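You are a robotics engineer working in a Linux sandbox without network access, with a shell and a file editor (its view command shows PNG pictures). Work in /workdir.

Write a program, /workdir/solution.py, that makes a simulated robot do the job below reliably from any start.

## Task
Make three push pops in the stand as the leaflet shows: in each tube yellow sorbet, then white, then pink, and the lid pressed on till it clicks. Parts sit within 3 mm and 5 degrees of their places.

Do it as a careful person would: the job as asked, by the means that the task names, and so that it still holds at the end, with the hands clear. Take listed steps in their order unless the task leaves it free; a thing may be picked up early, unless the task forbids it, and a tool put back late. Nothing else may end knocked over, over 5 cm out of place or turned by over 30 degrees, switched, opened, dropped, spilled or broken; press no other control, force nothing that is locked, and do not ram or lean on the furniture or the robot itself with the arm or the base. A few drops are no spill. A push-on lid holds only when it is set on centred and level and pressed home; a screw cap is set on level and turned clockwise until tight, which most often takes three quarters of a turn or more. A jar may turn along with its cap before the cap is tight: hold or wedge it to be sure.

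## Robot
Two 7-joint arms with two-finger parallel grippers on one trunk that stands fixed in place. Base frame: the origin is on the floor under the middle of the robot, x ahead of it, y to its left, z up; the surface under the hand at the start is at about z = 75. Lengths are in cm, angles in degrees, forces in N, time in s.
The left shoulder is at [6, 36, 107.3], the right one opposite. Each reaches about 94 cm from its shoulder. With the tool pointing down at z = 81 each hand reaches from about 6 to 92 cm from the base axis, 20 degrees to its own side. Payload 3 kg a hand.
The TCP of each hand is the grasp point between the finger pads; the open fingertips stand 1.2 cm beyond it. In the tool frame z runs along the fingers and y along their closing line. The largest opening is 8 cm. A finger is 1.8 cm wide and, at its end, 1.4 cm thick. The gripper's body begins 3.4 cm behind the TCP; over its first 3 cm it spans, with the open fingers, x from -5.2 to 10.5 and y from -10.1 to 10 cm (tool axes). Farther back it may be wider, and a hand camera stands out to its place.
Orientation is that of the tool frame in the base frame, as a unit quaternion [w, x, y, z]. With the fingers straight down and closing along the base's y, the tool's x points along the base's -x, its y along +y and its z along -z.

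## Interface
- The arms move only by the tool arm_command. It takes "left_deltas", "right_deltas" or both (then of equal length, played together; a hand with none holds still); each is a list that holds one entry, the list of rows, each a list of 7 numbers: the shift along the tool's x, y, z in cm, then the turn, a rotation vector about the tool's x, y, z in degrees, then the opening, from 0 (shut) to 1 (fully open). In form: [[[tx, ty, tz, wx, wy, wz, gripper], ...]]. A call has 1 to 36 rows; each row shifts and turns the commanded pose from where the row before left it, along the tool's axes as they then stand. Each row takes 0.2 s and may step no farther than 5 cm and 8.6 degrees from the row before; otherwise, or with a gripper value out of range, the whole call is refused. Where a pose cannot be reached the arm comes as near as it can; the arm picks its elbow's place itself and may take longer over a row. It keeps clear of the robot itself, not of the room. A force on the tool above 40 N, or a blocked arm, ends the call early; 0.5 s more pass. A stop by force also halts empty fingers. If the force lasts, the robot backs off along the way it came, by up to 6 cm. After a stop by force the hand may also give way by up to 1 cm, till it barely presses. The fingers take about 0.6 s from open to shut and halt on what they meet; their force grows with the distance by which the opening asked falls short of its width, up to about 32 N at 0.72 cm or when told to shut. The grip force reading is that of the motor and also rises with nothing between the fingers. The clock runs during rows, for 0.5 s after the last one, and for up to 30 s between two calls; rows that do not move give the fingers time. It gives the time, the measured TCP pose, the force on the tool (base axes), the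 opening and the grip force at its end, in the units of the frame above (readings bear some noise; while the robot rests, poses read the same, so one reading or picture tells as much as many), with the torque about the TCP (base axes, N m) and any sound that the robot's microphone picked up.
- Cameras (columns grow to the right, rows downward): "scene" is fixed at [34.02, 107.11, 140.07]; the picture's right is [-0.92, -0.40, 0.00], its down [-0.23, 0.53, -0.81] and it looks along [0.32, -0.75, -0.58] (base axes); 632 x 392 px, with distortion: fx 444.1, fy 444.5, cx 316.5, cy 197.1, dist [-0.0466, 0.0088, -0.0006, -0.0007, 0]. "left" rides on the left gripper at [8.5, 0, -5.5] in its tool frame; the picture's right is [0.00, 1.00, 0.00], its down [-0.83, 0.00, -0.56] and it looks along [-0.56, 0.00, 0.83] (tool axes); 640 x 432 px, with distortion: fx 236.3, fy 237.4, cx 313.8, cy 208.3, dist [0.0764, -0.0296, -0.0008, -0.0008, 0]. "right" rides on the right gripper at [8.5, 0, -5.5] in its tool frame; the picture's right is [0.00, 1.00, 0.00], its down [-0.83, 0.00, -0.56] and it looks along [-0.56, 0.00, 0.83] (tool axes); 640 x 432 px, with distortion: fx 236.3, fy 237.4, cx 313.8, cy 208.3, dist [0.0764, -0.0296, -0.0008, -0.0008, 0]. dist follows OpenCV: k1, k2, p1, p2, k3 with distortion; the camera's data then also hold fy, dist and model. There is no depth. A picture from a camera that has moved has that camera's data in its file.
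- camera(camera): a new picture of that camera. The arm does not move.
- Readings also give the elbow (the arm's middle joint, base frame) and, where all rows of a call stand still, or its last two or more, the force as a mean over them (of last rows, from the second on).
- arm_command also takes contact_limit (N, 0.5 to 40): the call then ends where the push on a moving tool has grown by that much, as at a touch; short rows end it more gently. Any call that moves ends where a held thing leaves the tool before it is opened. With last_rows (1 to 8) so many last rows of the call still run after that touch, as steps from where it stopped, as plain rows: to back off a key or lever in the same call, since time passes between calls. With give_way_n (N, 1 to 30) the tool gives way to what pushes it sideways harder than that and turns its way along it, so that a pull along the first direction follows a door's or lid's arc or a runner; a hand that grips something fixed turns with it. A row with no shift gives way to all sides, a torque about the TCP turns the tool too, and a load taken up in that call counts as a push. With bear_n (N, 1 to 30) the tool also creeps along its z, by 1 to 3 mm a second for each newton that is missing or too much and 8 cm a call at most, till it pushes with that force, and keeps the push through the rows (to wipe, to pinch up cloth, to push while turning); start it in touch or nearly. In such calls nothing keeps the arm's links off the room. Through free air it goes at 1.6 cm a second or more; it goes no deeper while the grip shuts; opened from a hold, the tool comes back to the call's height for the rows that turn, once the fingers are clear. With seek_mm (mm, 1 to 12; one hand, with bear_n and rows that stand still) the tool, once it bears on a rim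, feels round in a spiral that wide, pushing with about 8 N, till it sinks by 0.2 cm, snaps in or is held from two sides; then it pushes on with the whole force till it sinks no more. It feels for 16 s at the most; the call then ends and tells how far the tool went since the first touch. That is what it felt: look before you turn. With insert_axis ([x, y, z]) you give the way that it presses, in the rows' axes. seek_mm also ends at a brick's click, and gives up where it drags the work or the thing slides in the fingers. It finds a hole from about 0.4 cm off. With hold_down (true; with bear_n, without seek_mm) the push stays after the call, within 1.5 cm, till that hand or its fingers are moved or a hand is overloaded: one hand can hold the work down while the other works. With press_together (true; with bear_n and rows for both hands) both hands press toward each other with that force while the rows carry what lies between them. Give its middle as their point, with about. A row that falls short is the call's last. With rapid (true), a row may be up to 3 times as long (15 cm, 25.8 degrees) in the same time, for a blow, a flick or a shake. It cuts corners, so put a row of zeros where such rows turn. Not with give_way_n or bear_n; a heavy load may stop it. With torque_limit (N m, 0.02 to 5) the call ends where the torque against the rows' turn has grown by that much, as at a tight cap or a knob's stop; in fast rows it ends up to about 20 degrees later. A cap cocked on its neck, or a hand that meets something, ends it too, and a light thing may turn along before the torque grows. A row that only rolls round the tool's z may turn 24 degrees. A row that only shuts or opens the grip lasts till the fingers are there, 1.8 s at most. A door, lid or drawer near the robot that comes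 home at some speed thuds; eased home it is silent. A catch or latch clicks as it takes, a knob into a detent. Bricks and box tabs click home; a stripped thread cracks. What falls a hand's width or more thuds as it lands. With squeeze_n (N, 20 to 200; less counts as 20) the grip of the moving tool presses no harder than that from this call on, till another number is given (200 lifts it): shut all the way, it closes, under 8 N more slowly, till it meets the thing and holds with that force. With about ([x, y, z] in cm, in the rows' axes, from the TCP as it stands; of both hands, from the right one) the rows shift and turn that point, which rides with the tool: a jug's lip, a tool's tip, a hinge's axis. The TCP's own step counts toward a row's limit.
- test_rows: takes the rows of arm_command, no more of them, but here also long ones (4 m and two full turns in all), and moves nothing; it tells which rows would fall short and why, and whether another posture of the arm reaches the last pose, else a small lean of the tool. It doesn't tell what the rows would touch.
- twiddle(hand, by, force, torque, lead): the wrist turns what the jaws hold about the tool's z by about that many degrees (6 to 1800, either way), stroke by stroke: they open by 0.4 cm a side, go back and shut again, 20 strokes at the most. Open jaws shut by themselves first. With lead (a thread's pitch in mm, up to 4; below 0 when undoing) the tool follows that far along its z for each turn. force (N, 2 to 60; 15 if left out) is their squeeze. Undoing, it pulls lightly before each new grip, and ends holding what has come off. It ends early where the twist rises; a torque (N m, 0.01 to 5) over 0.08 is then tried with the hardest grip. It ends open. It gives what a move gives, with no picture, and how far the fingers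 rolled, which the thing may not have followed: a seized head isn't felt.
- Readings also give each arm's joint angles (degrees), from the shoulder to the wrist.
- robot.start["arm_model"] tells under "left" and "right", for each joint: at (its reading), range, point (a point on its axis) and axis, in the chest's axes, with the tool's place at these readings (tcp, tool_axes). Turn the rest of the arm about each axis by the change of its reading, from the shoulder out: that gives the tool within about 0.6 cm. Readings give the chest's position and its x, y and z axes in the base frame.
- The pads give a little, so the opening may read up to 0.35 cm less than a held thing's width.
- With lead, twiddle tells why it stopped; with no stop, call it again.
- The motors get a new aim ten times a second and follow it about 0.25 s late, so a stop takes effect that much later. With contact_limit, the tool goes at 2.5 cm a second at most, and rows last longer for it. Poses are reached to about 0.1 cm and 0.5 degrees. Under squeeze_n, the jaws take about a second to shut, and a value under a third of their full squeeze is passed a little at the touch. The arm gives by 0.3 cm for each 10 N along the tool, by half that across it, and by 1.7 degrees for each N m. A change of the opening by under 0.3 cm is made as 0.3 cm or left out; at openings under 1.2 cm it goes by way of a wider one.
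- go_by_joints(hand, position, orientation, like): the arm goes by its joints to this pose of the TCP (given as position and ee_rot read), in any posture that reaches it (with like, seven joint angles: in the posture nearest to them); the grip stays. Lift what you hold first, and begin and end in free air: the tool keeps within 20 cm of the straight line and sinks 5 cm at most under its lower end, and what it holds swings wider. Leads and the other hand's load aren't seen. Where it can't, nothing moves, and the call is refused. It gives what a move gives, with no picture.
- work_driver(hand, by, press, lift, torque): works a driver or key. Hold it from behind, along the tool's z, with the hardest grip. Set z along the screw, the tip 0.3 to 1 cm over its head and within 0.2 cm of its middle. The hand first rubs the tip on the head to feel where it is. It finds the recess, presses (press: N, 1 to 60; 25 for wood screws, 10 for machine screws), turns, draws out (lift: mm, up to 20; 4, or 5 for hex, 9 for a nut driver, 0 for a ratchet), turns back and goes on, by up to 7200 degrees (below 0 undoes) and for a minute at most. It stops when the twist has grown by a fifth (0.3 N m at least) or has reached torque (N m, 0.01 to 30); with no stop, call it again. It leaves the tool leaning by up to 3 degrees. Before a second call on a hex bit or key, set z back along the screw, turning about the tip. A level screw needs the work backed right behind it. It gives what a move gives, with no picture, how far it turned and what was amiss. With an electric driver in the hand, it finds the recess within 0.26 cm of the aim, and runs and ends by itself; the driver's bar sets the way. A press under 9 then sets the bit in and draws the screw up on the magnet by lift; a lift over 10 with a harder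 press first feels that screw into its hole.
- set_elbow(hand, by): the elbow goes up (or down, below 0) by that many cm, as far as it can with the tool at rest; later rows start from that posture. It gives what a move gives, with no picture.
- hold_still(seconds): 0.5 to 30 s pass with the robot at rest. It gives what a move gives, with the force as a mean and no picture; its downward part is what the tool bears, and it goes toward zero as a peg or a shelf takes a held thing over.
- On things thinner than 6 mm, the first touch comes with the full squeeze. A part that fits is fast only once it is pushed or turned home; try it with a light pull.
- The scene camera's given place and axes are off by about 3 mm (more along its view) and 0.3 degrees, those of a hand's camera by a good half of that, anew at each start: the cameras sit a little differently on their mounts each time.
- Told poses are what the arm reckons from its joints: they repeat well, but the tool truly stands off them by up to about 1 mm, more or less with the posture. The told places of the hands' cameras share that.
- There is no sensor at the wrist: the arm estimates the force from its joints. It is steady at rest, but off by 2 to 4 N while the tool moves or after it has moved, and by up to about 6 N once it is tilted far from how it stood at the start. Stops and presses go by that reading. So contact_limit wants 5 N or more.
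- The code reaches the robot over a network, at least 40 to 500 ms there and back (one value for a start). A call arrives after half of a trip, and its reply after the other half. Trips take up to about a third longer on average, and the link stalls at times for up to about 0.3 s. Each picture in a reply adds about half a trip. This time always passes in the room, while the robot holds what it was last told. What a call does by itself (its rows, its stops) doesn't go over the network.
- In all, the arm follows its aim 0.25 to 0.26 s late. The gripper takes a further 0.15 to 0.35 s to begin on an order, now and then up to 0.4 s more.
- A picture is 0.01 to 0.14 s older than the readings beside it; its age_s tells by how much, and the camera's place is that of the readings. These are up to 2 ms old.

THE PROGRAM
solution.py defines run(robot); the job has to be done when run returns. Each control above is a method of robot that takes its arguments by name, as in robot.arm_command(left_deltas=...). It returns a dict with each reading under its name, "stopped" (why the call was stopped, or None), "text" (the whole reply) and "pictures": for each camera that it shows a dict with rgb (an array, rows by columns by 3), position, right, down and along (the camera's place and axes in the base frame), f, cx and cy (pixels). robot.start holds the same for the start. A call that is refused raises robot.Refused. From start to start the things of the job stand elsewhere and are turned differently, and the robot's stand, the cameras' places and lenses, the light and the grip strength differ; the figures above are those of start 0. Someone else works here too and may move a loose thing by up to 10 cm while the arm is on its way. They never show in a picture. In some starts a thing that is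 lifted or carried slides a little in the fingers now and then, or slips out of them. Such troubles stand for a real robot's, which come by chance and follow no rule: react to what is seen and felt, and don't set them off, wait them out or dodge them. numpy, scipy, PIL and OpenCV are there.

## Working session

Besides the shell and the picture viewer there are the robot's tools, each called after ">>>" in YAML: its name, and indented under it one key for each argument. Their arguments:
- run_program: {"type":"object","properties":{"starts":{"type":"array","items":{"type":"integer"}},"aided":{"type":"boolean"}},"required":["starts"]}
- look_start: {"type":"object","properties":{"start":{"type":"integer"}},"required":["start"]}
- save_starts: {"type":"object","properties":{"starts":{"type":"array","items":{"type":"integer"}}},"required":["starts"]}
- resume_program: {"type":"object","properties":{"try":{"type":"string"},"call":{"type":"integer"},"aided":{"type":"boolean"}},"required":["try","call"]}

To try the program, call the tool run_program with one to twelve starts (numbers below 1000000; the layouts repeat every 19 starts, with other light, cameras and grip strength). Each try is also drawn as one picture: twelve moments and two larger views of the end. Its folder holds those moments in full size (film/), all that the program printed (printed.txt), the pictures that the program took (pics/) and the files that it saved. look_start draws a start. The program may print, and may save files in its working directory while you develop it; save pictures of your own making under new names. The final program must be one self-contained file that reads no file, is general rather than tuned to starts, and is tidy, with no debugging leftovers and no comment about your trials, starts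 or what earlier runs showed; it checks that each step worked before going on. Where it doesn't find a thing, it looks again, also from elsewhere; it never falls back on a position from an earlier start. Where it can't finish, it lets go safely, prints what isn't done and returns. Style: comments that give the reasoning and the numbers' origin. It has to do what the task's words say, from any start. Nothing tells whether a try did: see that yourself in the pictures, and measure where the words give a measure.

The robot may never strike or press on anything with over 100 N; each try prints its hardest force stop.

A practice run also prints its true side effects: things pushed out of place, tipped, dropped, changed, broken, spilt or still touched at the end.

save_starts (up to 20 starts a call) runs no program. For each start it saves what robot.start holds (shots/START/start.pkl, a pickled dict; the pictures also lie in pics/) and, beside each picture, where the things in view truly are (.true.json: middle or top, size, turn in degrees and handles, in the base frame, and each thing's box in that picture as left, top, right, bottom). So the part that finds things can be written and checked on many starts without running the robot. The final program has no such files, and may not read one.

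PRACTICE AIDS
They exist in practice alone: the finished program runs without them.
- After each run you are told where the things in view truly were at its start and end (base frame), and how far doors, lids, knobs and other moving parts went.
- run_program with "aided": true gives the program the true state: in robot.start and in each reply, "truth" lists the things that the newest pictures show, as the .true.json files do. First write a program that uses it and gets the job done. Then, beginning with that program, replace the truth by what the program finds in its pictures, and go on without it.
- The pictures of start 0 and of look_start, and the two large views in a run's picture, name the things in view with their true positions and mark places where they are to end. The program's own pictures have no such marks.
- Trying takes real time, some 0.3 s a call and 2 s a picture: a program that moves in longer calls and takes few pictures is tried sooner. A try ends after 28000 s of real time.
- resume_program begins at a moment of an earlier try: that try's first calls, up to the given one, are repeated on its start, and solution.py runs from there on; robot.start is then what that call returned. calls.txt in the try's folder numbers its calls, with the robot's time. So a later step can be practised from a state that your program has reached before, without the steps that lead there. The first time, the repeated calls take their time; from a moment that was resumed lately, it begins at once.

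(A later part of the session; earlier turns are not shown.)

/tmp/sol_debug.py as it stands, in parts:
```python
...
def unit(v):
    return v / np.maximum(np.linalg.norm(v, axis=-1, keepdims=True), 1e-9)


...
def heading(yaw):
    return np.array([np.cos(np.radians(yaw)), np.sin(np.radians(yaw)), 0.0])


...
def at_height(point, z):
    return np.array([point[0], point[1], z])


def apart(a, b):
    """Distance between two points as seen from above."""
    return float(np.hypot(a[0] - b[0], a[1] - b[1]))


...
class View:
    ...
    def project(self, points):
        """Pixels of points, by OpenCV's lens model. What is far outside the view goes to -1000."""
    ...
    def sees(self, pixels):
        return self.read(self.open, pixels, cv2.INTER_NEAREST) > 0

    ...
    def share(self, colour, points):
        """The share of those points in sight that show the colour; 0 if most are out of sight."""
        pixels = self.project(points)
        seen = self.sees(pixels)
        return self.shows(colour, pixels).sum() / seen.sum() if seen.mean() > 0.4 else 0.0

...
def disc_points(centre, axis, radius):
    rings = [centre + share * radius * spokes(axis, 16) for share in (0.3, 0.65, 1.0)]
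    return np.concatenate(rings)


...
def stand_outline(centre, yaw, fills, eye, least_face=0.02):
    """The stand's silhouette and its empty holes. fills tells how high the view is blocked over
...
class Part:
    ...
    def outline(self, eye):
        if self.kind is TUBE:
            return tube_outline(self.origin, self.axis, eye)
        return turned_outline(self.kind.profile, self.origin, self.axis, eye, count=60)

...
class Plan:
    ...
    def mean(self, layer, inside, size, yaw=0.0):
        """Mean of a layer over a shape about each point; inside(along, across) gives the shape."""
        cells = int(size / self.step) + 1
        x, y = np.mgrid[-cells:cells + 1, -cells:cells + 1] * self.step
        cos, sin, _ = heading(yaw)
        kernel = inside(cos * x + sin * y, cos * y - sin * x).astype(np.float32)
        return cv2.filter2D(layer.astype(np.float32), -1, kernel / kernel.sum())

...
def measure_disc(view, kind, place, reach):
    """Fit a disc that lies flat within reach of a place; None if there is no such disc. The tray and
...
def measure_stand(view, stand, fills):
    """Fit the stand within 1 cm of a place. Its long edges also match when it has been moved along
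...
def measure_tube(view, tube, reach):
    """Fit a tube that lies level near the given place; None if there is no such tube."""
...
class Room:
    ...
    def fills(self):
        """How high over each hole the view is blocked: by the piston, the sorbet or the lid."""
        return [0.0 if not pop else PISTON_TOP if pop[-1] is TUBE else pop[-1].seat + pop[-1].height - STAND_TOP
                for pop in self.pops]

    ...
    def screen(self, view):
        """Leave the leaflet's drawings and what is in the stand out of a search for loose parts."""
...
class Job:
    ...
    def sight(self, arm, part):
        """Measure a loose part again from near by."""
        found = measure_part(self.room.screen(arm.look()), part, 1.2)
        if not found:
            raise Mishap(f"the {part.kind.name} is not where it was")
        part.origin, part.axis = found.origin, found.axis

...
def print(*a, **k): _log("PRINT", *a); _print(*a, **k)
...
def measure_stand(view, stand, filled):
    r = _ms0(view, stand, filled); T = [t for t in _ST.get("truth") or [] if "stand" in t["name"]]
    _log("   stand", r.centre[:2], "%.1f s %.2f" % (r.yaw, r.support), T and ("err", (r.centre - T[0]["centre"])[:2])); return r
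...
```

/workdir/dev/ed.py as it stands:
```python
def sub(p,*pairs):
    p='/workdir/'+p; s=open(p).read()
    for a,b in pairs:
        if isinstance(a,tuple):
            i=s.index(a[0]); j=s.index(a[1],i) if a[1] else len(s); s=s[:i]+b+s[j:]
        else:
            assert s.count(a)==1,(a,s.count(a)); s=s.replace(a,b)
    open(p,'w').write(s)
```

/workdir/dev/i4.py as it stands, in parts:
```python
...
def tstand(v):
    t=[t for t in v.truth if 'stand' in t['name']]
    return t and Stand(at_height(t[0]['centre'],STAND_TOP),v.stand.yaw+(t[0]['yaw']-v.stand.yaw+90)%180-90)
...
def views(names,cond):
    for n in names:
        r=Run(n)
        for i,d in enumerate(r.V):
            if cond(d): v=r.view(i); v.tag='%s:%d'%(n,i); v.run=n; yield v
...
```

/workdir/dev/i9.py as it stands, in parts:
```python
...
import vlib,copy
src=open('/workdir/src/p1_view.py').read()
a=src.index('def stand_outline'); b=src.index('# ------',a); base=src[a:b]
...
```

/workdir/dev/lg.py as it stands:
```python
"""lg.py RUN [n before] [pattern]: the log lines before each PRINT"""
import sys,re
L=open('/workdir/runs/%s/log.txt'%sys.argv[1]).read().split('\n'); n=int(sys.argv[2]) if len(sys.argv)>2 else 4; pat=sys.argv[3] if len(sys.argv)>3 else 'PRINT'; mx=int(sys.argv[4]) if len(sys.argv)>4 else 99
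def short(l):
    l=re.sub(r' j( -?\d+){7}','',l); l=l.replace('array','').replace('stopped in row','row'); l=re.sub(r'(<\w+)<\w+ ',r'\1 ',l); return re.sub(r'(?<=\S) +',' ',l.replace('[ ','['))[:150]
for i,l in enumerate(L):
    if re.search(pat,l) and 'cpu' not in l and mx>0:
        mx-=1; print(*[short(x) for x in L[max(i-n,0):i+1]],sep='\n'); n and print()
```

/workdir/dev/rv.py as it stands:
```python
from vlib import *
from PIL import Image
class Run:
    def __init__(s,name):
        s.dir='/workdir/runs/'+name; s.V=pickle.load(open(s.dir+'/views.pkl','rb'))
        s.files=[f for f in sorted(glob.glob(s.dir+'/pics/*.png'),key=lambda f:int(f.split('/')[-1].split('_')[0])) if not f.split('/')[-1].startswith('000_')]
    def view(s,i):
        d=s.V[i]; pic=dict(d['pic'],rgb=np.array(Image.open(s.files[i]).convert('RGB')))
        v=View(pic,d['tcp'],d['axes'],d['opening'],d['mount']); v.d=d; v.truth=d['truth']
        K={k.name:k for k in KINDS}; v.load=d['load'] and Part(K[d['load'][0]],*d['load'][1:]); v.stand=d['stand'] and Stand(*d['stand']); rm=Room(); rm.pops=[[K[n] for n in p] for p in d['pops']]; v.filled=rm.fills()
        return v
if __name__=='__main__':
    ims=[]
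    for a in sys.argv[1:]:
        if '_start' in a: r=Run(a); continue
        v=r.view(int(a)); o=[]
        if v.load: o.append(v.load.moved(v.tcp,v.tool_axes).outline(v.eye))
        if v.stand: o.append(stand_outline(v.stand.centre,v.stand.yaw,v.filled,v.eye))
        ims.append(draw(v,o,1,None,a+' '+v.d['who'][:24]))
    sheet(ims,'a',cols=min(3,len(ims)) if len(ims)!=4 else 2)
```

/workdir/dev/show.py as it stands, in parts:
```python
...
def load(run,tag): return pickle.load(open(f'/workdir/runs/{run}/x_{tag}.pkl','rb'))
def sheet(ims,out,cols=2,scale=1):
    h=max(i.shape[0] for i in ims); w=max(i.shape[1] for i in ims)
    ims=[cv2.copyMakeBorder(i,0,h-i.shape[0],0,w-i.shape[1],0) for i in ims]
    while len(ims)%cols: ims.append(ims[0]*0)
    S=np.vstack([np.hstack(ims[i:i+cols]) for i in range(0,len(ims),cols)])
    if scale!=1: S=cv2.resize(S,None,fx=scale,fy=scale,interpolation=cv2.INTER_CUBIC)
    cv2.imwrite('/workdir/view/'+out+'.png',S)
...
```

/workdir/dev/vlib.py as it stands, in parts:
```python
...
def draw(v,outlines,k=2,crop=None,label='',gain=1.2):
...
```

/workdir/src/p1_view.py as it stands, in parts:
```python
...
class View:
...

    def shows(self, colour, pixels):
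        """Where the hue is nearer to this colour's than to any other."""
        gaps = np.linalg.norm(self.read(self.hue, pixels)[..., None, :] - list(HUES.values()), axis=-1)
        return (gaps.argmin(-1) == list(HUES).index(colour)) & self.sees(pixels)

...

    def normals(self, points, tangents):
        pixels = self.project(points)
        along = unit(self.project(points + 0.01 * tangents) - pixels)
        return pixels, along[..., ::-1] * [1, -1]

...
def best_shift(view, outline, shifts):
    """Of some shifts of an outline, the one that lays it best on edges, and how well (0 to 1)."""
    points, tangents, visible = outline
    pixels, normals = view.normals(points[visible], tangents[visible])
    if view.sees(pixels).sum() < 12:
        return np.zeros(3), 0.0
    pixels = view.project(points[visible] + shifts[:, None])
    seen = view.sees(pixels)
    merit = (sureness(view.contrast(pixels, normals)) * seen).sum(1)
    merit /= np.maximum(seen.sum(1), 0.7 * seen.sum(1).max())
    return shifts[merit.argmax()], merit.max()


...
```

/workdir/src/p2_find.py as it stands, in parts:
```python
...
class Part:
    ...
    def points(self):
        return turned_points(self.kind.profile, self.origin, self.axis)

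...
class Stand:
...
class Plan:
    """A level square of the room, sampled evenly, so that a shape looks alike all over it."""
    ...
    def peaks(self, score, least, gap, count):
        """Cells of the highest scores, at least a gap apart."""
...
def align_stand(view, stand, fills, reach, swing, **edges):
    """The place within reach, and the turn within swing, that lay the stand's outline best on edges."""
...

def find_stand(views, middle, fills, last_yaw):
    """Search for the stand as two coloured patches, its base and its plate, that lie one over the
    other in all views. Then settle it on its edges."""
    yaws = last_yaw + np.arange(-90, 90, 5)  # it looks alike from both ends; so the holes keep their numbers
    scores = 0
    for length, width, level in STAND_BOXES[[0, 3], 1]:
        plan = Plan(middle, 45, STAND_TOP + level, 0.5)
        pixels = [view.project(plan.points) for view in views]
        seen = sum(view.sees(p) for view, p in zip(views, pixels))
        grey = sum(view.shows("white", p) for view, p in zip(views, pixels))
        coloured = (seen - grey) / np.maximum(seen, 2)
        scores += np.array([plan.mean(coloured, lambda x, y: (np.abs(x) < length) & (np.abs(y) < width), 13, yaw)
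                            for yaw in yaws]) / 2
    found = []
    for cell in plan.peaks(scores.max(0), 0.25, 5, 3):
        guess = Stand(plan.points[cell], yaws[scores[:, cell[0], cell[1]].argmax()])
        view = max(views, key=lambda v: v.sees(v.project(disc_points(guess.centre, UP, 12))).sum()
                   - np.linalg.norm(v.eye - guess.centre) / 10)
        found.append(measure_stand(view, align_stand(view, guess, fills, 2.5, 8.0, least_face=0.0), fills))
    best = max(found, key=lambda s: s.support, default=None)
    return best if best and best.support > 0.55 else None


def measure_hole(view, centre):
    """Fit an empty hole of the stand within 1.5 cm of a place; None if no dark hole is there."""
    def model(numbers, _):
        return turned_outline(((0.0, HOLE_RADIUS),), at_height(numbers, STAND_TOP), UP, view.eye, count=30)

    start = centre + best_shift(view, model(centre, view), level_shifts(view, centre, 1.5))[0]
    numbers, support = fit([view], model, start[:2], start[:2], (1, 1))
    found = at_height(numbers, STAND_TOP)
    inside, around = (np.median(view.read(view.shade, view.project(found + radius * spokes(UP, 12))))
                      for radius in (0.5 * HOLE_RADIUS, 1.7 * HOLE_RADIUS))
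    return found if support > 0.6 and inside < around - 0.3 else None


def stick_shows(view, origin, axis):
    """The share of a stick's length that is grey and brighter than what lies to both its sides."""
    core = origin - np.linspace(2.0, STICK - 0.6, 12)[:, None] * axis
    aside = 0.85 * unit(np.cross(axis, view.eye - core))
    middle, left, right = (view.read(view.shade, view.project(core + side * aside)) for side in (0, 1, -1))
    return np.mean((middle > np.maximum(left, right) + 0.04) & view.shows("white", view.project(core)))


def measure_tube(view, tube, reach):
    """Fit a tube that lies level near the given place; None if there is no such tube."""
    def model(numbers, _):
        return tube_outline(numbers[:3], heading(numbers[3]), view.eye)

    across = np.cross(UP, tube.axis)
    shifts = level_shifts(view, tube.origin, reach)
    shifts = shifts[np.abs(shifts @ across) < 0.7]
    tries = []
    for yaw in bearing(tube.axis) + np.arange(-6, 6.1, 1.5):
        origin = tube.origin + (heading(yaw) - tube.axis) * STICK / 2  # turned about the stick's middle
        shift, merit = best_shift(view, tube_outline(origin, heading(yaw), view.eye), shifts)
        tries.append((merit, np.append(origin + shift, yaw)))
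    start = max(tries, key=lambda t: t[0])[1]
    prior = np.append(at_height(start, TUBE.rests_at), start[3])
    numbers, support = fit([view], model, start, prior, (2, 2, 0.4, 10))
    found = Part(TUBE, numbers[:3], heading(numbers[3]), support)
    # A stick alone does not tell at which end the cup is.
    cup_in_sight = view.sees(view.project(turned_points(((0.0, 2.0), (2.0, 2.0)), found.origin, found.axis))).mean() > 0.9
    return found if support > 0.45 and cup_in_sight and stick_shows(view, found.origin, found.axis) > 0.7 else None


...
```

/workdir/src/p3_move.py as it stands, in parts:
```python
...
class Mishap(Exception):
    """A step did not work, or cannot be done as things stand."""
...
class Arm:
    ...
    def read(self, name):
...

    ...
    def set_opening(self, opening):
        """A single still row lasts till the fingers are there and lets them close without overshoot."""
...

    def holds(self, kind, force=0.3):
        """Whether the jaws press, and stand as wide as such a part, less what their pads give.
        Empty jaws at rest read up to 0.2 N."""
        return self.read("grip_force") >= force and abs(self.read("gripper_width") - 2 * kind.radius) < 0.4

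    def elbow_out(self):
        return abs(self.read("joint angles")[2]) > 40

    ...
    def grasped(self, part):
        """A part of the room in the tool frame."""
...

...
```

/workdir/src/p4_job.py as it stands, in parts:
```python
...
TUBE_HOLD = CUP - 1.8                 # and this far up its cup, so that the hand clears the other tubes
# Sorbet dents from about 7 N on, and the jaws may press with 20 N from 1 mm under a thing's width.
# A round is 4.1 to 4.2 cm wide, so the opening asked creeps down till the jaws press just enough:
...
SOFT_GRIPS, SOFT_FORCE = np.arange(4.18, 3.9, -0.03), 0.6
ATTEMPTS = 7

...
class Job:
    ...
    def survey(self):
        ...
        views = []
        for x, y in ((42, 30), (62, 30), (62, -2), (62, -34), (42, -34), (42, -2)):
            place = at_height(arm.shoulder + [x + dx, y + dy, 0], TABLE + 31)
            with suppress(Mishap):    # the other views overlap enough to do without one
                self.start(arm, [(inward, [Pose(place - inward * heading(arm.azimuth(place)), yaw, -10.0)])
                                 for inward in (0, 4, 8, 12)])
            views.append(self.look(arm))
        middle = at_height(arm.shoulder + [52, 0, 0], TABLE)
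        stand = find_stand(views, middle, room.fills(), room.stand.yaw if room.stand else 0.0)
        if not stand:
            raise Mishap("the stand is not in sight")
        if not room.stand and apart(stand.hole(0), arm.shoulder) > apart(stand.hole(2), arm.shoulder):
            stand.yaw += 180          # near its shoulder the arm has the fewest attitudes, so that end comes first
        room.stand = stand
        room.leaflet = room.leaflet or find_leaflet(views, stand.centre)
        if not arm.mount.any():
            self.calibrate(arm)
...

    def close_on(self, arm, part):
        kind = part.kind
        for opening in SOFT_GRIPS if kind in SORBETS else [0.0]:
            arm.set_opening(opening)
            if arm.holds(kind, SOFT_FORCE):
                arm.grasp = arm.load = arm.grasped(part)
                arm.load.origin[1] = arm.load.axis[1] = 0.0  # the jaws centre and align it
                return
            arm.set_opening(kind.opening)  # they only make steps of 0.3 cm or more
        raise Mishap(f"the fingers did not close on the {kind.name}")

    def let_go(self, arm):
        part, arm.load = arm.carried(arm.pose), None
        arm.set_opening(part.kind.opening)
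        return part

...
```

```bash
cd /workdir/dev; python3 - <<'E'
from ed import sub
sub('src/p4_job.py',
(("# Sorbet dents from about 7 N on","ATTEMPTS"),
"""# Sorbet dents from about 7 N on. A round is 4.1 to 4.2 cm wide, and jaws that aim at 4 cm press it
# with about 2 N. The second aim is for a round that is a little smaller.
SOFT_GRIPS = 4.015, 3.915
"""),
(("    def close_on(self, arm, part):","    def let_go"),
"""    def close_on(self, arm, part):
        kind = part.kind
        for width in SOFT_GRIPS if kind in SORBETS else [0.0]:
            arm.close_to(width)
            if arm.holds(kind):
                arm.grasp = arm.load = arm.grasped(part)
                arm.load.origin[1] = arm.load.axis[1] = 0.0  # the jaws centre and align it
                return
            arm.set_opening(kind.opening)  # they only make steps of 0.3 cm or more
        raise Mishap(f"the fingers did not close on the {kind.name}")

"""))
sub('src/p3_move.py',
(("    def holds(self, kind, force=0.3):","    def elbow_out"),
'''    def close_to(self, width):
        """The jaws travel by whole millimetres. If that leaves them wider than asked, they are sent
        on by their least step of 0.3 cm, which crushes soft food. So ask for a little more than
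        the nearest width that they can reach."""
        now = self.read("gripper_width")
        self.set_opening(width and now - round(now - width, 1) + 0.03)

    def holds(self, kind):
        """Whether the jaws press, and stand as wide as such a part, less what their pads give.
        Empty jaws at rest read up to 0.3 N."""
        return self.read("grip_force") > 0.4 and abs(self.read("gripper_width") - 2 * kind.radius) < 0.4

'''))
E
python3 lg.py 022_start4 0 PRINT 12; python3 lg.py 022_start4 5 "tube is not where" 3
```

```text
 108.9 PRINT tube for place 2, attempt 1: the tube is not where it was
 211.7 PRINT tube for place 3, attempt 1: the tube is not where it was
 252.8 PRINT tube for place 3, attempt 2: the tube is not where it was
 293.4 PRINT tube for place 3, attempt 3: the tube is not where it was
 333.5 PRINT tube for place 3, attempt 4: the tube is not where it was
 384.7 PRINT tube for place 3, attempt 5: the tube is not where it was
 427.0 PRINT tube for place 3, attempt 6: the tube is not where it was
 468.1 PRINT tube for place 3, attempt 7: the tube is not where it was
 468.1 PRINT Not done: pop 3 lacks its tube and what follows.
 496.4 PRINT yellow sorbet for place 1, attempt 1: the yellow sorbet sits badly in the fingers
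 535.2 PRINT yellow sorbet for place 1, attempt 2: the yellow sorbet sits badly in the fingers
 606.0 PRINT yellow sorbet for place 1, attempt 3: the yellow sorbet sits badly in the fingers
 100.3 play set_opening<let_go 1 [56.97, 32.55, 88.28] F [1.2, 0.1, 0.4] w 5.79 0.0 
 104.2 LOOK 16 rise<in_place [57.6 26.69 98.22] yaw -85 lean 0
 104.2 seated tube 0.21 err [0.06 0.16 0. ] tilt 0
 104.2 === ADD tube 1
 108.9 LOOK 17 sight<take [84.71 55.97 85.3 ] yaw -4 lean 10
 108.9 PRINT tube for place 2, attempt 1: the tube is not where it was

 202.6 play set_opening<let_go 1 [64.4, 33.4, 88.3] F [2.4, -0.8, 0.8] w 5.79 0.1 
 206.5 LOOK 32 rise<in_place [63.43 27.41 98.17] yaw -100 lean 0
 206.5 seated tube -0.08 err [0.01 0.13 0. ] tilt 0
 206.5 === ADD tube 2
 211.7 LOOK 33 sight<take [85.05 63.32 85.37] yaw -3 lean 20
 211.7 PRINT tube for place 3, attempt 1: the tube is not where it was

 234.2 lid [84.72 36.36 75. ] s 0.88
 234.2 lid [62.56 46.79 75. ] s 0.86
 248.9 LOOK 40 rise<in_place [77.56 35.88 98.23] yaw 20 lean 0
 248.9 seated tube None err [7.53 0.79 0. ] tilt 0
 252.8 LOOK 41 sight<take [85.16 63.28 85.39] yaw -3 lean 20
 252.8 PRINT tube for place 3, attempt 2: the tube is not where it was
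```

```bash
cd /workdir/dev; grep -n "tube \[" ../runs/022_start4/log.txt | grep -v held | head -14 | cut -c1-120; cat > m5.py <<'E'
from i4 import *
r=Run('022_start4'); ims=[]
for i in (17,33):
    v=r.view(i); T=[t for t in v.truth if t['name']=='push pop tube']; t=min(T,key=lambda t:apart(t['centre'],v.tcp)); print(t)
    for s in (1,-1):
        ax=s*heading(t['yaw']+90); p=Part(TUBE,np.array(t['centre'])-.3*ax,ax)
        if ax[0]>0: break
    print(p.origin,p.axis, measure_tube(v,p,1.2))
    ims.append(draw(v,[p.outline(v.eye)],1))
sheet(ims,'a',cols=2)
E
python3 m5.py
```

```text
15:  34.0      tube [81.13 56.25 77.95] s 0.82
16:  34.0      tube [80.72 49.24 77.59] s 0.79
17:  34.0      tube [81.68 63.42 77.82] s 0.77
32:  51.0    sight tube [80.49 49.03 78.1 ] d [-0.22 -0.21  0.51] s 0.79 err [-0.11  0.21  0.1 ] tilt 90
34:  53.4    sight tube [80.51 49.   78.16] d [ 0.02 -0.03  0.06] s 0.79 err [-0.09  0.18  0.16] tilt 90
70: 133.2      tube [81.06 56.39 77.88] s 0.84
71: 133.2      tube [81.58 63.48 77.9 ] s 0.79
87: 152.6    sight tube [81.13 56.22 77.79] d [ 0.08 -0.17 -0.1 ] s 0.84 err [ 0.03  0.2  -0.21] tilt 90
89: 155.1    sight tube [81.12 56.23 77.86] d [-0.01  0.01  0.07] s 0.84 err [ 0.02  0.22 -0.14] tilt 90
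125: 234.2      tube [81.71 63.46 77.81] s 0.76
152: 274.8      tube [81.68 63.49 77.83] s 0.74
179: 315.3      tube [81.59 63.48 77.92] s 0.78
206: 356.8      tube [81.66 63.46 77.91] s 0.75
234: 406.8      tube [81.63 63.45 77.9 ] s 0.72
{'name': 'push pop tube', 'centre': [81.4, 56.0, 78.0], 'size': [4.8, 4.8, 14.2], 'yaw': -94.0, 'tilt': 90, 'foot_top_z': [75.1, 80.8]}
[81.101 56.021 78.   ] [ 0.998 -0.07   0.   ] None
{'name': 'push pop tube', 'centre': [81.9, 63.2, 78.0], 'size': [4.8, 4.8, 14.2], 'yaw': -94.0, 'tilt': 90, 'foot_top_z': [75.1, 80.8]}
[81.601 63.221 78.   ] [ 0.998 -0.07   0.   ] None
```

View /workdir/view/a.png

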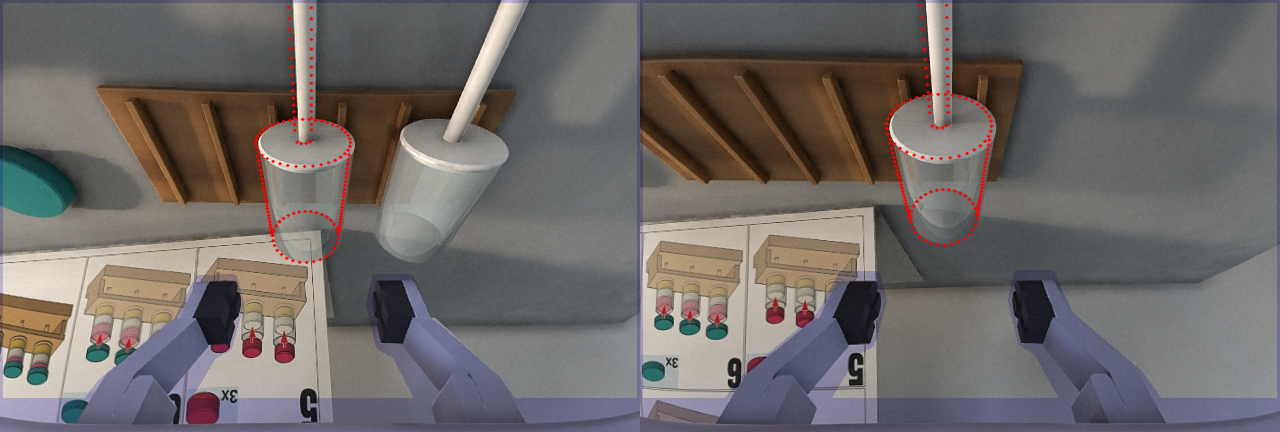

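```bash
cd /workdir/dev; python3 lg.py 022_start4 2 "sits badly" 2;  python3 lg.py 022_start7 2 "sits badly" 2; python3 lg.py 022_start6 1 "lid is not where" 4; python3 lg.py 022_start6 4 "stand is not" 4
```

```text
 496.4 LOOK 85 sight_load<sight_stand [56.97 32.86 95.86] yaw -85 lean -0
 496.4 held yellow sorbet [-0.19 0.03 2.18] ax -0.2 d [-0.04 0.03 0.01] s 0.98 err [0. 0.08 -0.04] tilt 0
 496.4 PRINT yellow sorbet for place 1, attempt 1: the yellow sorbet sits badly in the fingers

 535.2 LOOK 93 sight_load<sight_stand [56.9 32.76 95.9 ] yaw -85 lean -0
 535.2 held yellow sorbet [-0.16 -0. 2.19] ax -0.1 d [-0.01 -0. 0.02] s 0.98 err [-0.01 0.11 -0.01] tilt 1
 535.2 PRINT yellow sorbet for place 1, attempt 2: the yellow sorbet sits badly in the fingers

 552.0 LOOK 91 sight_load<take [76.12 -9.41 84.66] yaw -30 lean 20
 552.0 held pink sorbet [0.57 -0.01 2.2 ] ax 19.9 d [0.03 -0.01 0.01] s 0.97 err [-0. -0.03 -0.03] tilt 0
 552.0 PRINT pink sorbet for place 3, attempt 1: the pink sorbet sits badly in the fingers

1247.6 LOOK 227 sight<take [77.62 18.88 79.35] yaw -150 lean 10
1247.6 PRINT lid for place 1, attempt 1: the lid is not where it was

1299.8 LOOK 236 sight<take [77.56 19.01 79.29] yaw -150 lean 10
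1299.8 PRINT lid for place 1, attempt 2: the lid is not where it was

1350.3 LOOK 245 sight<take [77.53 18.98 79.28] yaw -150 lean 10
1350.3 PRINT lid for place 1, attempt 3: the lid is not where it was

1403.9 LOOK 254 sight<take [77.55 18.88 79.3 ] yaw -150 lean 10
1403.9 PRINT lid for place 1, attempt 4: the lid is not where it was

1017.5 held pink sorbet [1.11 0.01 2.34] ax 30.3 d [-0.03 0.01 0.01] s 0.97 err [0.1 0.01 0.01] tilt 0
1022.9 LOOK 186 sight_load<sight_stand [62.14 32.05 96.26] yaw 13 lean 30
1022.9 held pink sorbet [1.12 -0.01 2.34] ax 30.3 d [-0.03 -0.01 0. ] s 0.90 err [0.06 -0.01 0.05] tilt 0
1022.9 stand [64.04 24.89] -77.6 s 0.00 ('err', ([0.04, -0.01]))
1022.9 PRINT pink sorbet for place 1, attempt 1: the stand is not where it was

1045.9 LOOK 193 look<survey [47.92 33.86 105.88] yaw 0 lean -10
1045.9 stand [64.37 24.98] -80.4 s 0.45 ('err', ([0.37, 0.08]))
1045.9 stand [63.65 27.34] -79.3 s 0.18 ('err', ([-0.35, 2.44]))
1045.9 stand [64.34 23.51] -77.5 s 0.35 ('err', ([0.34, -1.39]))
1045.9 PRINT pink sorbet for place 1, attempt 2: the stand is not in sight
```

```bash
cd /workdir/dev; python3 rv.py 022_start4 85 022_start7 91 022_start6 227 186
```

```text
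(no output)
```

View /workdir/view/a.png

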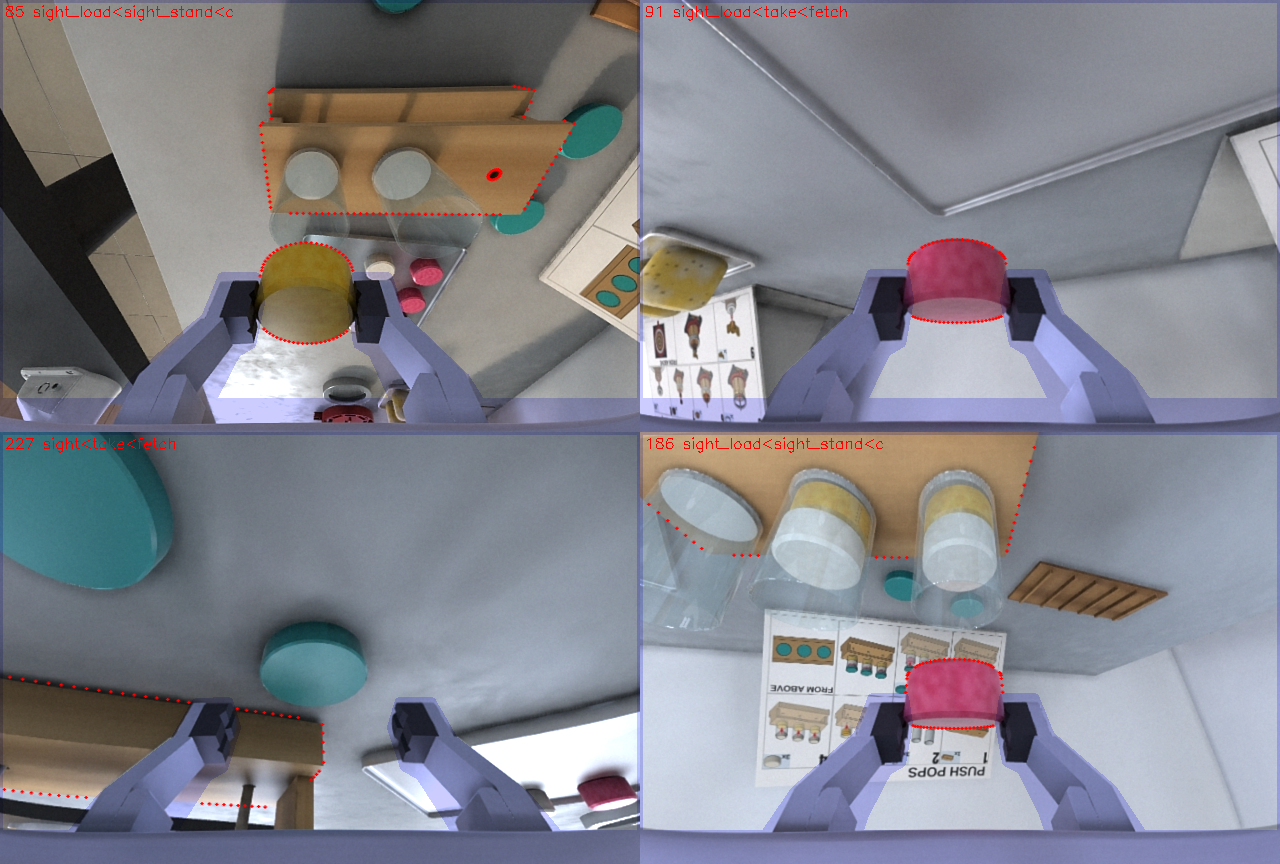

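```bash
cd /workdir/dev; cat j4.py; cat k1.py; cat > m6.py <<'E'
from i4 import *
r=Run('022_start6')
v=r.view(227); t=min([t for t in v.truth if 'lid' in t['name']],key=lambda t:apart(t['centre'],v.tcp)); print(t, v.eye)
room=Room(); room.stand=v.stand
print(measure_disc(v,LID,np.array(t['centre']),1.2))
face=disc_points(at_height(t['centre'],76.3),UP,2.15); print(v.share('teal',face), v.read(v.hue,v.project(face))[::5])
room.screen(v); print(v.sees(v.project(face)).mean(), measure_disc(v,LID,np.array(t['centre']),1.2))
ims=[draw(v,[],1)]
for i in range(188,194):
    v=r.view(i); s=tstand(v); 
    if s: print(i,measure_stand(v,s,v.filled),s); ims.append(draw(v,[stand_outline(s.centre,s.yaw,v.filled,v.eye)],1,label=str(i)))
sheet(ims[:6],'a',cols=3 if len(ims)>4 else 2)
E
python3 m6.py
```

```text
from i4 import *
import vlib
a0=vlib.align_stand; G=[]
def al(view,stand,fills,reach,swing,**k):
    if reach>2: G.append(stand)
    return a0(view,stand,fills,reach,swing,**k)
vlib.align_stand=al
for n in sys.argv[1:]:
    r=Run(n); idx=[i for i,d in enumerate(r.V) if 'survey' in d['who'] and 'calib' not in d['who']]
    out=[]
    for k in range(0,len(idx)-5,6):
        V=[r.view(i) for i in idx[k:k+6]]
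        for v in V:
            if v.load: v.load.moved(v.tcp,v.tool_axes).hide_in(v)
        T=[t for v in V for t in v.truth or [] if 'stand' in t['name']][-1]; G.clear()
        s=find_stand(V,np.array([58,36,TABLE]),V[0].filled,None)
        out.append('%.1f,%.0f:%s'%(apart(G[0].centre,T['centre']),(G[0].yaw-T['yaw']+90)%180-90,'None' if not s else '%.1f/%.2f'%(apart(s.centre,T['centre']),s.support)))
    print(n,*out)
# sight on recorded views
from i4 import *
K={k.name:k for k in KINDS}; R=collections.defaultdict(list); rng=np.random.default_rng(0)
for n in sys.argv[1:]:
    r=Run(n)
    for i,d in enumerate(r.V):
        if not d['who'].startswith('sight<'): continue
        v=r.view(i); tip=v.tcp
        T=[t for t in v.truth if 'stand' not in t['name'] and t['centre'][2]<80]; t=min(T,key=lambda t:apart(t['centre'],tip))
        k=[K[a] for a,b in KEY.items() if b in t['name']][0]; c=np.array(t['centre'])
        if apart(c,tip)>(5 if k is TUBE else 1.5): continue
        a=heading(t['yaw']+90) if k is TUBE else UP
        o=c-a*(k.profile[0][0]+k.height)/2
        p=measure_part(v,Part(k,o+np.r_[rng.uniform(-.4,.4,2),0],a),1.2)
        if not p: print(n,i,k.name,'None'); continue
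        e=local(v,p.origin-o); R[n,k.name[:4],d['side'][0]].append([*e,p.support])
        if np.abs(e).max()>.3: print(n,i,k.name,e.round(2),round(p.support,2))
for k,e in sorted(R.items()):
    e=np.array(e); print(*k,len(e),'mean',e.mean(0).round(2),'sd',e.std(0).round(2))
{'name': 'push pop lid', 'centre': [77.4, 18.8, 75.7], 'size': [5.4, 5.4, 1.4], 'yaw': -114.0, 'tilt': 0, 'foot_top_z': [75.0, 76.3]} [85.737 23.594 83.442]
None
0.4583333333333333 [[-0.352 -0.009]
 [-0.393 -0.008]
 [-0.295 -0.001]
 [-0.343 -0.006]
 [-0.572 -0.029]
 [-0.33   0.004]
 [-0.361 -0.004]
 [-0.657 -0.037]
 [-0.369 -0.008]
 [-0.343 -0.002]]
1.0 None
188 Stand(centre=array([64.176, 24.639, 82.8  ]), yaw=np.float64(-77.5298397309354), support=np.float64(0.5587118541233428)) Stand(centre=array([64. , 24.9, 82.8]), yaw=np.float64(-77.99999999999999), support=1.0)
189 Stand(centre=array([64.161, 24.687, 82.8  ]), yaw=np.float64(-77.48400861145541), support=np.float64(0.6172148782005022)) Stand(centre=array([64. , 24.9, 82.8]), yaw=np.float64(-77.99999999999999), support=1.0)
190 Stand(centre=array([64.027, 24.899, 82.8  ]), yaw=np.float64(-77.51278488285301), support=np.float64(0.7053812313226074)) Stand(centre=array([64. , 24.9, 82.8]), yaw=np.float64(-77.99999999999999), support=1.0)
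191 Stand(centre=array([64.032, 24.891, 82.8  ]), yaw=np.float64(-77.5435112596466), support=np.float64(0.6922801413673634)) Stand(centre=array([64. , 24.9, 82.8]), yaw=np.float64(-77.99999999999999), support=1.0)
192 Stand(centre=array([64.186, 25.016, 82.8  ]), yaw=np.float64(-77.26043566361399), support=np.float64(0.839750523164767)) Stand(centre=array([64. , 24.9, 82.8]), yaw=np.float64(-77.99999999999999), support=1.0)
193 Stand(centre=array([64.208, 24.847, 82.8  ]), yaw=np.float64(-77.66063433646293), support=np.float64(0.5272631533154273)) Stand(centre=array([64. , 24.9, 82.8]), yaw=np.float64(-77.99999999999999), support=1.0)
```

View /workdir/view/a.png

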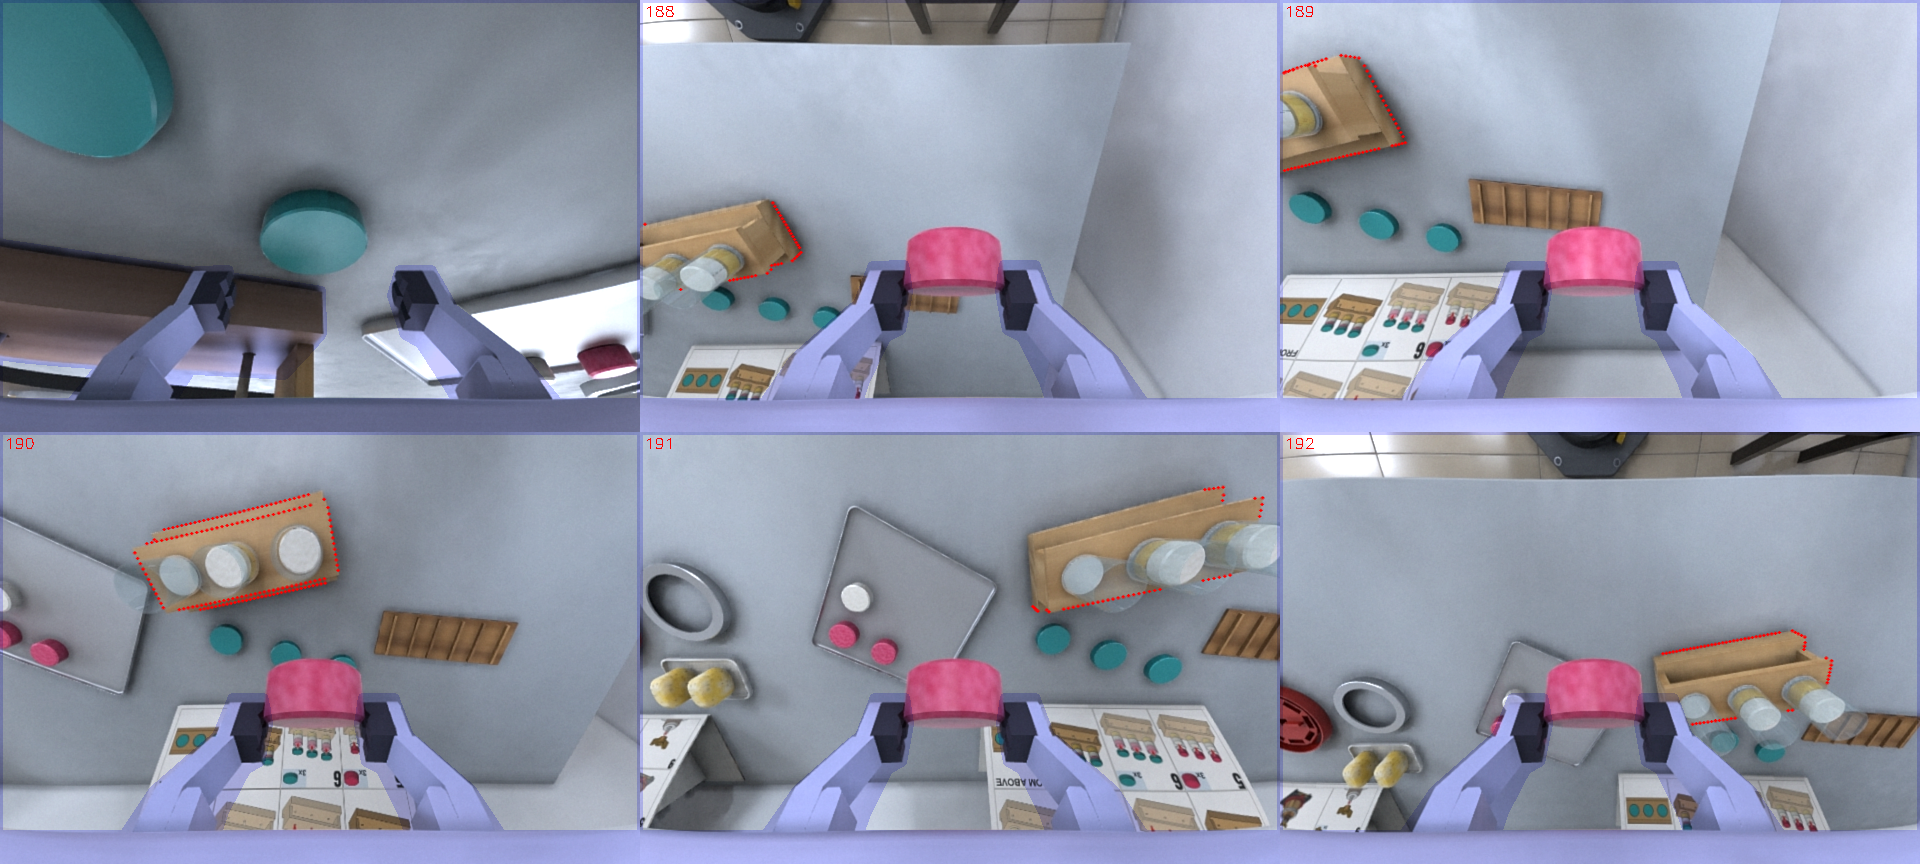

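```bash
cd /workdir/dev; python3 - <<'E'
from ed import sub
sub('src/p1_view.py',
(("    def shows(self, colour, pixels):","    def normals"),
'''    def shows(self, colour, pixels, gain=1.0):
        """Where the hue, times a gain, is nearer to this colour's than to any other."""
        gaps = np.linalg.norm(gain * self.read(self.hue, pixels)[..., None, :] - list(HUES.values()), axis=-1)
        return (gaps.argmin(-1) == list(HUES).index(colour)) & self.sees(pixels)

    def share(self, colour, points):
        """The share of those points in sight that show the colour, even if glare has paled it to a
        quarter; 0 if most are out of sight."""
        pixels = self.project(points)
        seen, shown = self.sees(pixels), self.shows(colour, pixels, 1.0 if colour == "white" else 2.2)
        return shown.sum() / seen.sum() if seen.mean() > 0.4 else 0.0

'''),
("    if view.sees(pixels).sum() < 12:","    if view.sees(pixels).sum() < 6:"))
sub('src/p2_find.py',
(("def stick_shows(","def measure_tube"),
'''def stick_shows(view, origin, axis):
    """Of a stick's length in sight, the share that is grey and brighter than what lies to both sides."""
    core = origin - np.linspace(1.5, STICK - 0.6, 14)[:, None] * axis
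    aside = 0.85 * unit(np.cross(axis, view.eye - core))
    middle, left, right = (view.read(view.shade, view.project(core + side * aside)) for side in (0, 1, -1))
    pixels = view.project(core)
    bright = (middle > np.maximum(left, right) + 0.04) & view.shows("white", pixels)
    return bright.sum() / max(view.sees(pixels).sum(), 5)


'''))
E
sed -i 's/V\[0\].filled,None)/V[0].filled,V[0].stand.yaw if V[0].stand else 0.)/' j4.py
python3 m5.py | tail -3; python3 j4.py 022_start6 022_start4
```

```text
[81.101 56.021 78.   ] [ 0.998 -0.07   0.   ] Part(kind=Kind(name='tube', colour='white', profile=((-6.8, 0.13), (-6.3, 0.4), (0.0, 0.4), (0.0, 2.36), (7.4, 2.36)), lift=0.6, seat=82.8, opening=5.8), origin=array([81.032, 56.201, 78.099]), axis=array([ 0.998, -0.069,  0.   ]), support=0.6940524595009336)
{'name': 'push pop tube', 'centre': [81.9, 63.2, 78.0], 'size': [4.8, 4.8, 14.2], 'yaw': -94.0, 'tilt': 90, 'foot_top_z': [75.1, 80.8]}
[81.601 63.221 78.   ] [ 0.998 -0.07   0.   ] Part(kind=Kind(name='tube', colour='white', profile=((-6.8, 0.13), (-6.3, 0.4), (0.0, 0.4), (0.0, 2.36), (7.4, 2.36)), lift=0.6, seat=82.8, opening=5.8), origin=array([81.507, 63.4  , 78.157]), axis=array([ 0.998, -0.07 ,  0.   ]), support=0.6324723533731866)
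022_start6 0.4,-3:0.0/0.84 0.1,-0:0.2/0.82 0.1,1:0.1/0.80 1.0,-5:0.0/0.78 0.5,1:0.1/0.85 1.0,-5:0.1/0.78 0.5,0:0.0/0.77 0.5,1:0.1/0.85 1.0,-5:0.0/0.83 1.0,-5:0.0/0.76 0.1,0:0.1/0.85 1.0,-5:0.1/0.81 1.0,-5:0.1/0.74 0.1,0:0.2/0.84 1.0,-5:0.0/0.77 1.0,-5:0.1/0.73 0.1,0:0.1/0.84 1.0,-5:0.0/0.78 2.6,-14:None 0.1,1:0.0/0.72 2.0,-5:0.0/0.81 0.5,1:0.0/0.70 0.1,1:0.2/0.83 1.0,-5:0.1/0.78 0.5,0:0.1/0.72 0.1,1:0.1/0.84 1.5,-5:0.1/0.79 0.5,1:0.0/0.73 0.5,1:0.1/0.84 1.0,-5:0.0/0.81 0.5,1:0.1/0.70 0.1,1:0.2/0.84 1.5,-5:0.0/0.79
022_start4 0.1,0:0.4/0.76 0.4,-5:0.2/0.83 0.1,0:0.1/0.77 0.1,0:0.1/0.70 0.1,0:0.2/0.77 0.1,0:0.1/0.78 0.1,0:0.1/0.71 0.1,0:0.2/0.77 0.1,0:0.1/0.77 0.1,0:0.1/0.70 0.4,-5:0.2/0.81 0.1,0:0.1/0.77 0.1,0:0.1/0.69 0.1,0:0.1/0.81 0.1,0:0.1/0.78 0.1,0:0.1/0.69 0.1,0:0.2/0.80 0.1,0:0.1/0.79 0.1,0:0.1/0.71 0.4,-5:0.2/0.77 0.1,0:0.1/0.79
```

```bash
cd /workdir/dev; python3 - <<'E'
from ed import sub
sub('src/p2_find.py',
(("def find_stand(","def measure_hole"),
'''def find_stand(views, middle, fills, last):
    """Search for the stand as two wooden patches, its base and its plate, that lie one over the other
    in all views. Then settle it on its edges. It looks alike from both ends, so its turn is counted
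    from where it was last seen, and the holes keep their numbers."""
    yaws = (last.yaw if last else 0.0) + np.arange(-90, 90, 5)
    scores = 0
    for length, width, level in STAND_BOXES[[0, 3], 1]:
        plan = Plan(middle, 45, STAND_TOP + level, 0.5)
        pixels = [view.project(plan.points) for view in views]
        seen = sum(view.sees(p) for view, p in zip(views, pixels))
        wood = sum(view.shows("wood", p) | view.shows("yellow", p) for view, p in zip(views, pixels))
        wood = wood / np.maximum(seen, 2)
        scores += np.array([plan.mean(wood, lambda x, y: (np.abs(x) < length) & (np.abs(y) < width), 13, yaw)
                            for yaw in yaws]) / 2
    guesses = [Stand(plan.points[cell], yaws[scores[:, cell[0], cell[1]].argmax()])
               for cell in plan.peaks(scores.max(0), 0.25, 5, 3)]
    found = []
    for guess in guesses + ([last] if last else []):
        view = max(views, key=lambda v: v.sees(v.project(disc_points(guess.centre, UP, 12))).sum()
                   - np.linalg.norm(v.eye - guess.centre) / 10)
        found.append(measure_stand(view, align_stand(view, guess, fills, 2.5, 8.0, least_face=0.0), fills))
    best = max(found, key=lambda s: s.support, default=None)
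    return best if best and best.support > 0.55 else None


'''))
sub('src/p4_job.py',("room.fills(), room.stand.yaw if room.stand else 0.0)","room.fills(), room.stand)"))
E
sed -i 's/V\[0\].filled,V\[0\].stand.yaw if V\[0\].stand else 0.)/V[0].filled,None)/' j4.py
python3 j4.py 022_start{6,3,5,7} > /tmp/a.txt & python3 j4.py 022_start{8,9,10} 021_start{0,2,8} 019_start{1,2}; wait; cat /tmp/a.txt
```

```text
022_start8 0.4,-3:0.3/0.90 0.3,-3:0.0/0.82 0.6,-3:0.1/0.70 0.8,-3:0.1/0.83 1.5,-3:0.0/0.83 0.8,2:0.1/0.81
022_start9 0.4,0:0.4/0.83 0.2,0:0.1/0.85 0.2,0:0.1/0.83 0.5,0:0.3/0.73 0.4,0:0.2/0.66
022_start10 0.1,0:0.0/0.93 0.0,-1:0.1/0.87
021_start0 0.1,2:0.3/0.82 0.3,-3:0.1/0.73 0.2,-3:0.2/0.74 0.3,-3:0.2/0.81 0.3,-3:0.1/0.74 0.6,2:0.2/0.73 0.3,2:0.1/0.89 0.3,2:0.1/0.69 0.6,2:0.1/0.75 0.3,2:0.2/0.90 0.3,-3:0.1/0.65 0.3,-3:0.2/0.74 0.3,-3:0.2/0.76 0.3,-3:0.1/0.65 0.3,-3:0.1/0.74 0.3,-3:0.2/0.78 0.3,-3:0.1/0.64 0.3,-3:0.1/0.76 0.3,-3:0.2/0.93 0.9,2:0.1/0.67 0.3,-3:0.1/0.73 0.6,-3:0.2/0.92 0.3,-3:0.1/0.74
021_start2 0.6,0:0.2/0.82 0.5,0:0.2/0.93 0.5,0:0.3/0.85 0.5,0:0.2/0.74 0.6,0:0.2/0.86
021_start8 0.4,-3:0.3/0.90 0.1,-3:0.1/0.80 0.6,2:0.1/0.75 0.9,-3:0.1/0.70 1.6,-3:0.1/0.83 0.9,2:0.1/0.64 2.9,-3:0.0/0.83 1.6,-3:0.1/0.82 0.9,2:0.1/0.65 2.9,-3:0.0/0.83
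019_start1 0.5,-3:0.1/0.93 0.6,2:0.0/0.81 0.5,2:0.1/0.82 0.5,2:0.0/0.84 0.6,2:0.1/0.79 0.5,2:0.1/0.81
019_start2 0.6,0:0.3/0.78 0.5,0:0.2/0.86 0.5,0:0.3/0.85 0.5,0:0.2/0.76 0.5,0:0.2/0.87 0.5,0:0.1/0.83
022_start6 0.4,-3:0.0/0.84 0.1,2:0.2/0.82 0.5,3:0.1/0.80 2.0,-12:0.0/0.78 0.5,-2:0.1/0.85 1.0,-2:0.1/0.78 0.5,-2:0.0/0.77 0.5,-2:0.1/0.85 1.0,-2:0.0/0.83 1.5,-12:0.0/0.76 0.1,-2:0.1/0.85 1.0,-2:0.1/0.81 0.5,-2:0.1/0.74 0.1,-2:0.2/0.84 1.0,-2:0.0/0.77 1.5,-12:0.1/0.73 0.1,-2:0.1/0.84 1.0,-2:0.0/0.78 2.0,-12:0.0/0.71 0.5,3:0.3/0.71 2.5,-12:0.1/0.81 2.0,-12:0.0/0.70 0.5,3:0.2/0.83 2.5,-12:0.1/0.77 2.0,-12:0.1/0.72 0.5,3:0.1/0.85 2.5,-12:0.1/0.78 2.0,-12:0.0/0.73 0.5,3:0.1/0.84 2.5,-12:0.0/0.81 2.0,-12:0.1/0.70 0.5,3:0.2/0.84 2.5,-12:0.0/0.79
022_start3 0.5,-2:0.2/0.91
022_start5 0.6,1:0.3/0.87 0.7,-4:0.2/0.80 0.1,1:0.1/0.84 0.5,1:0.2/0.81
022_start7 0.2,-2:0.0/0.92 1.8,-2:0.2/0.71
```

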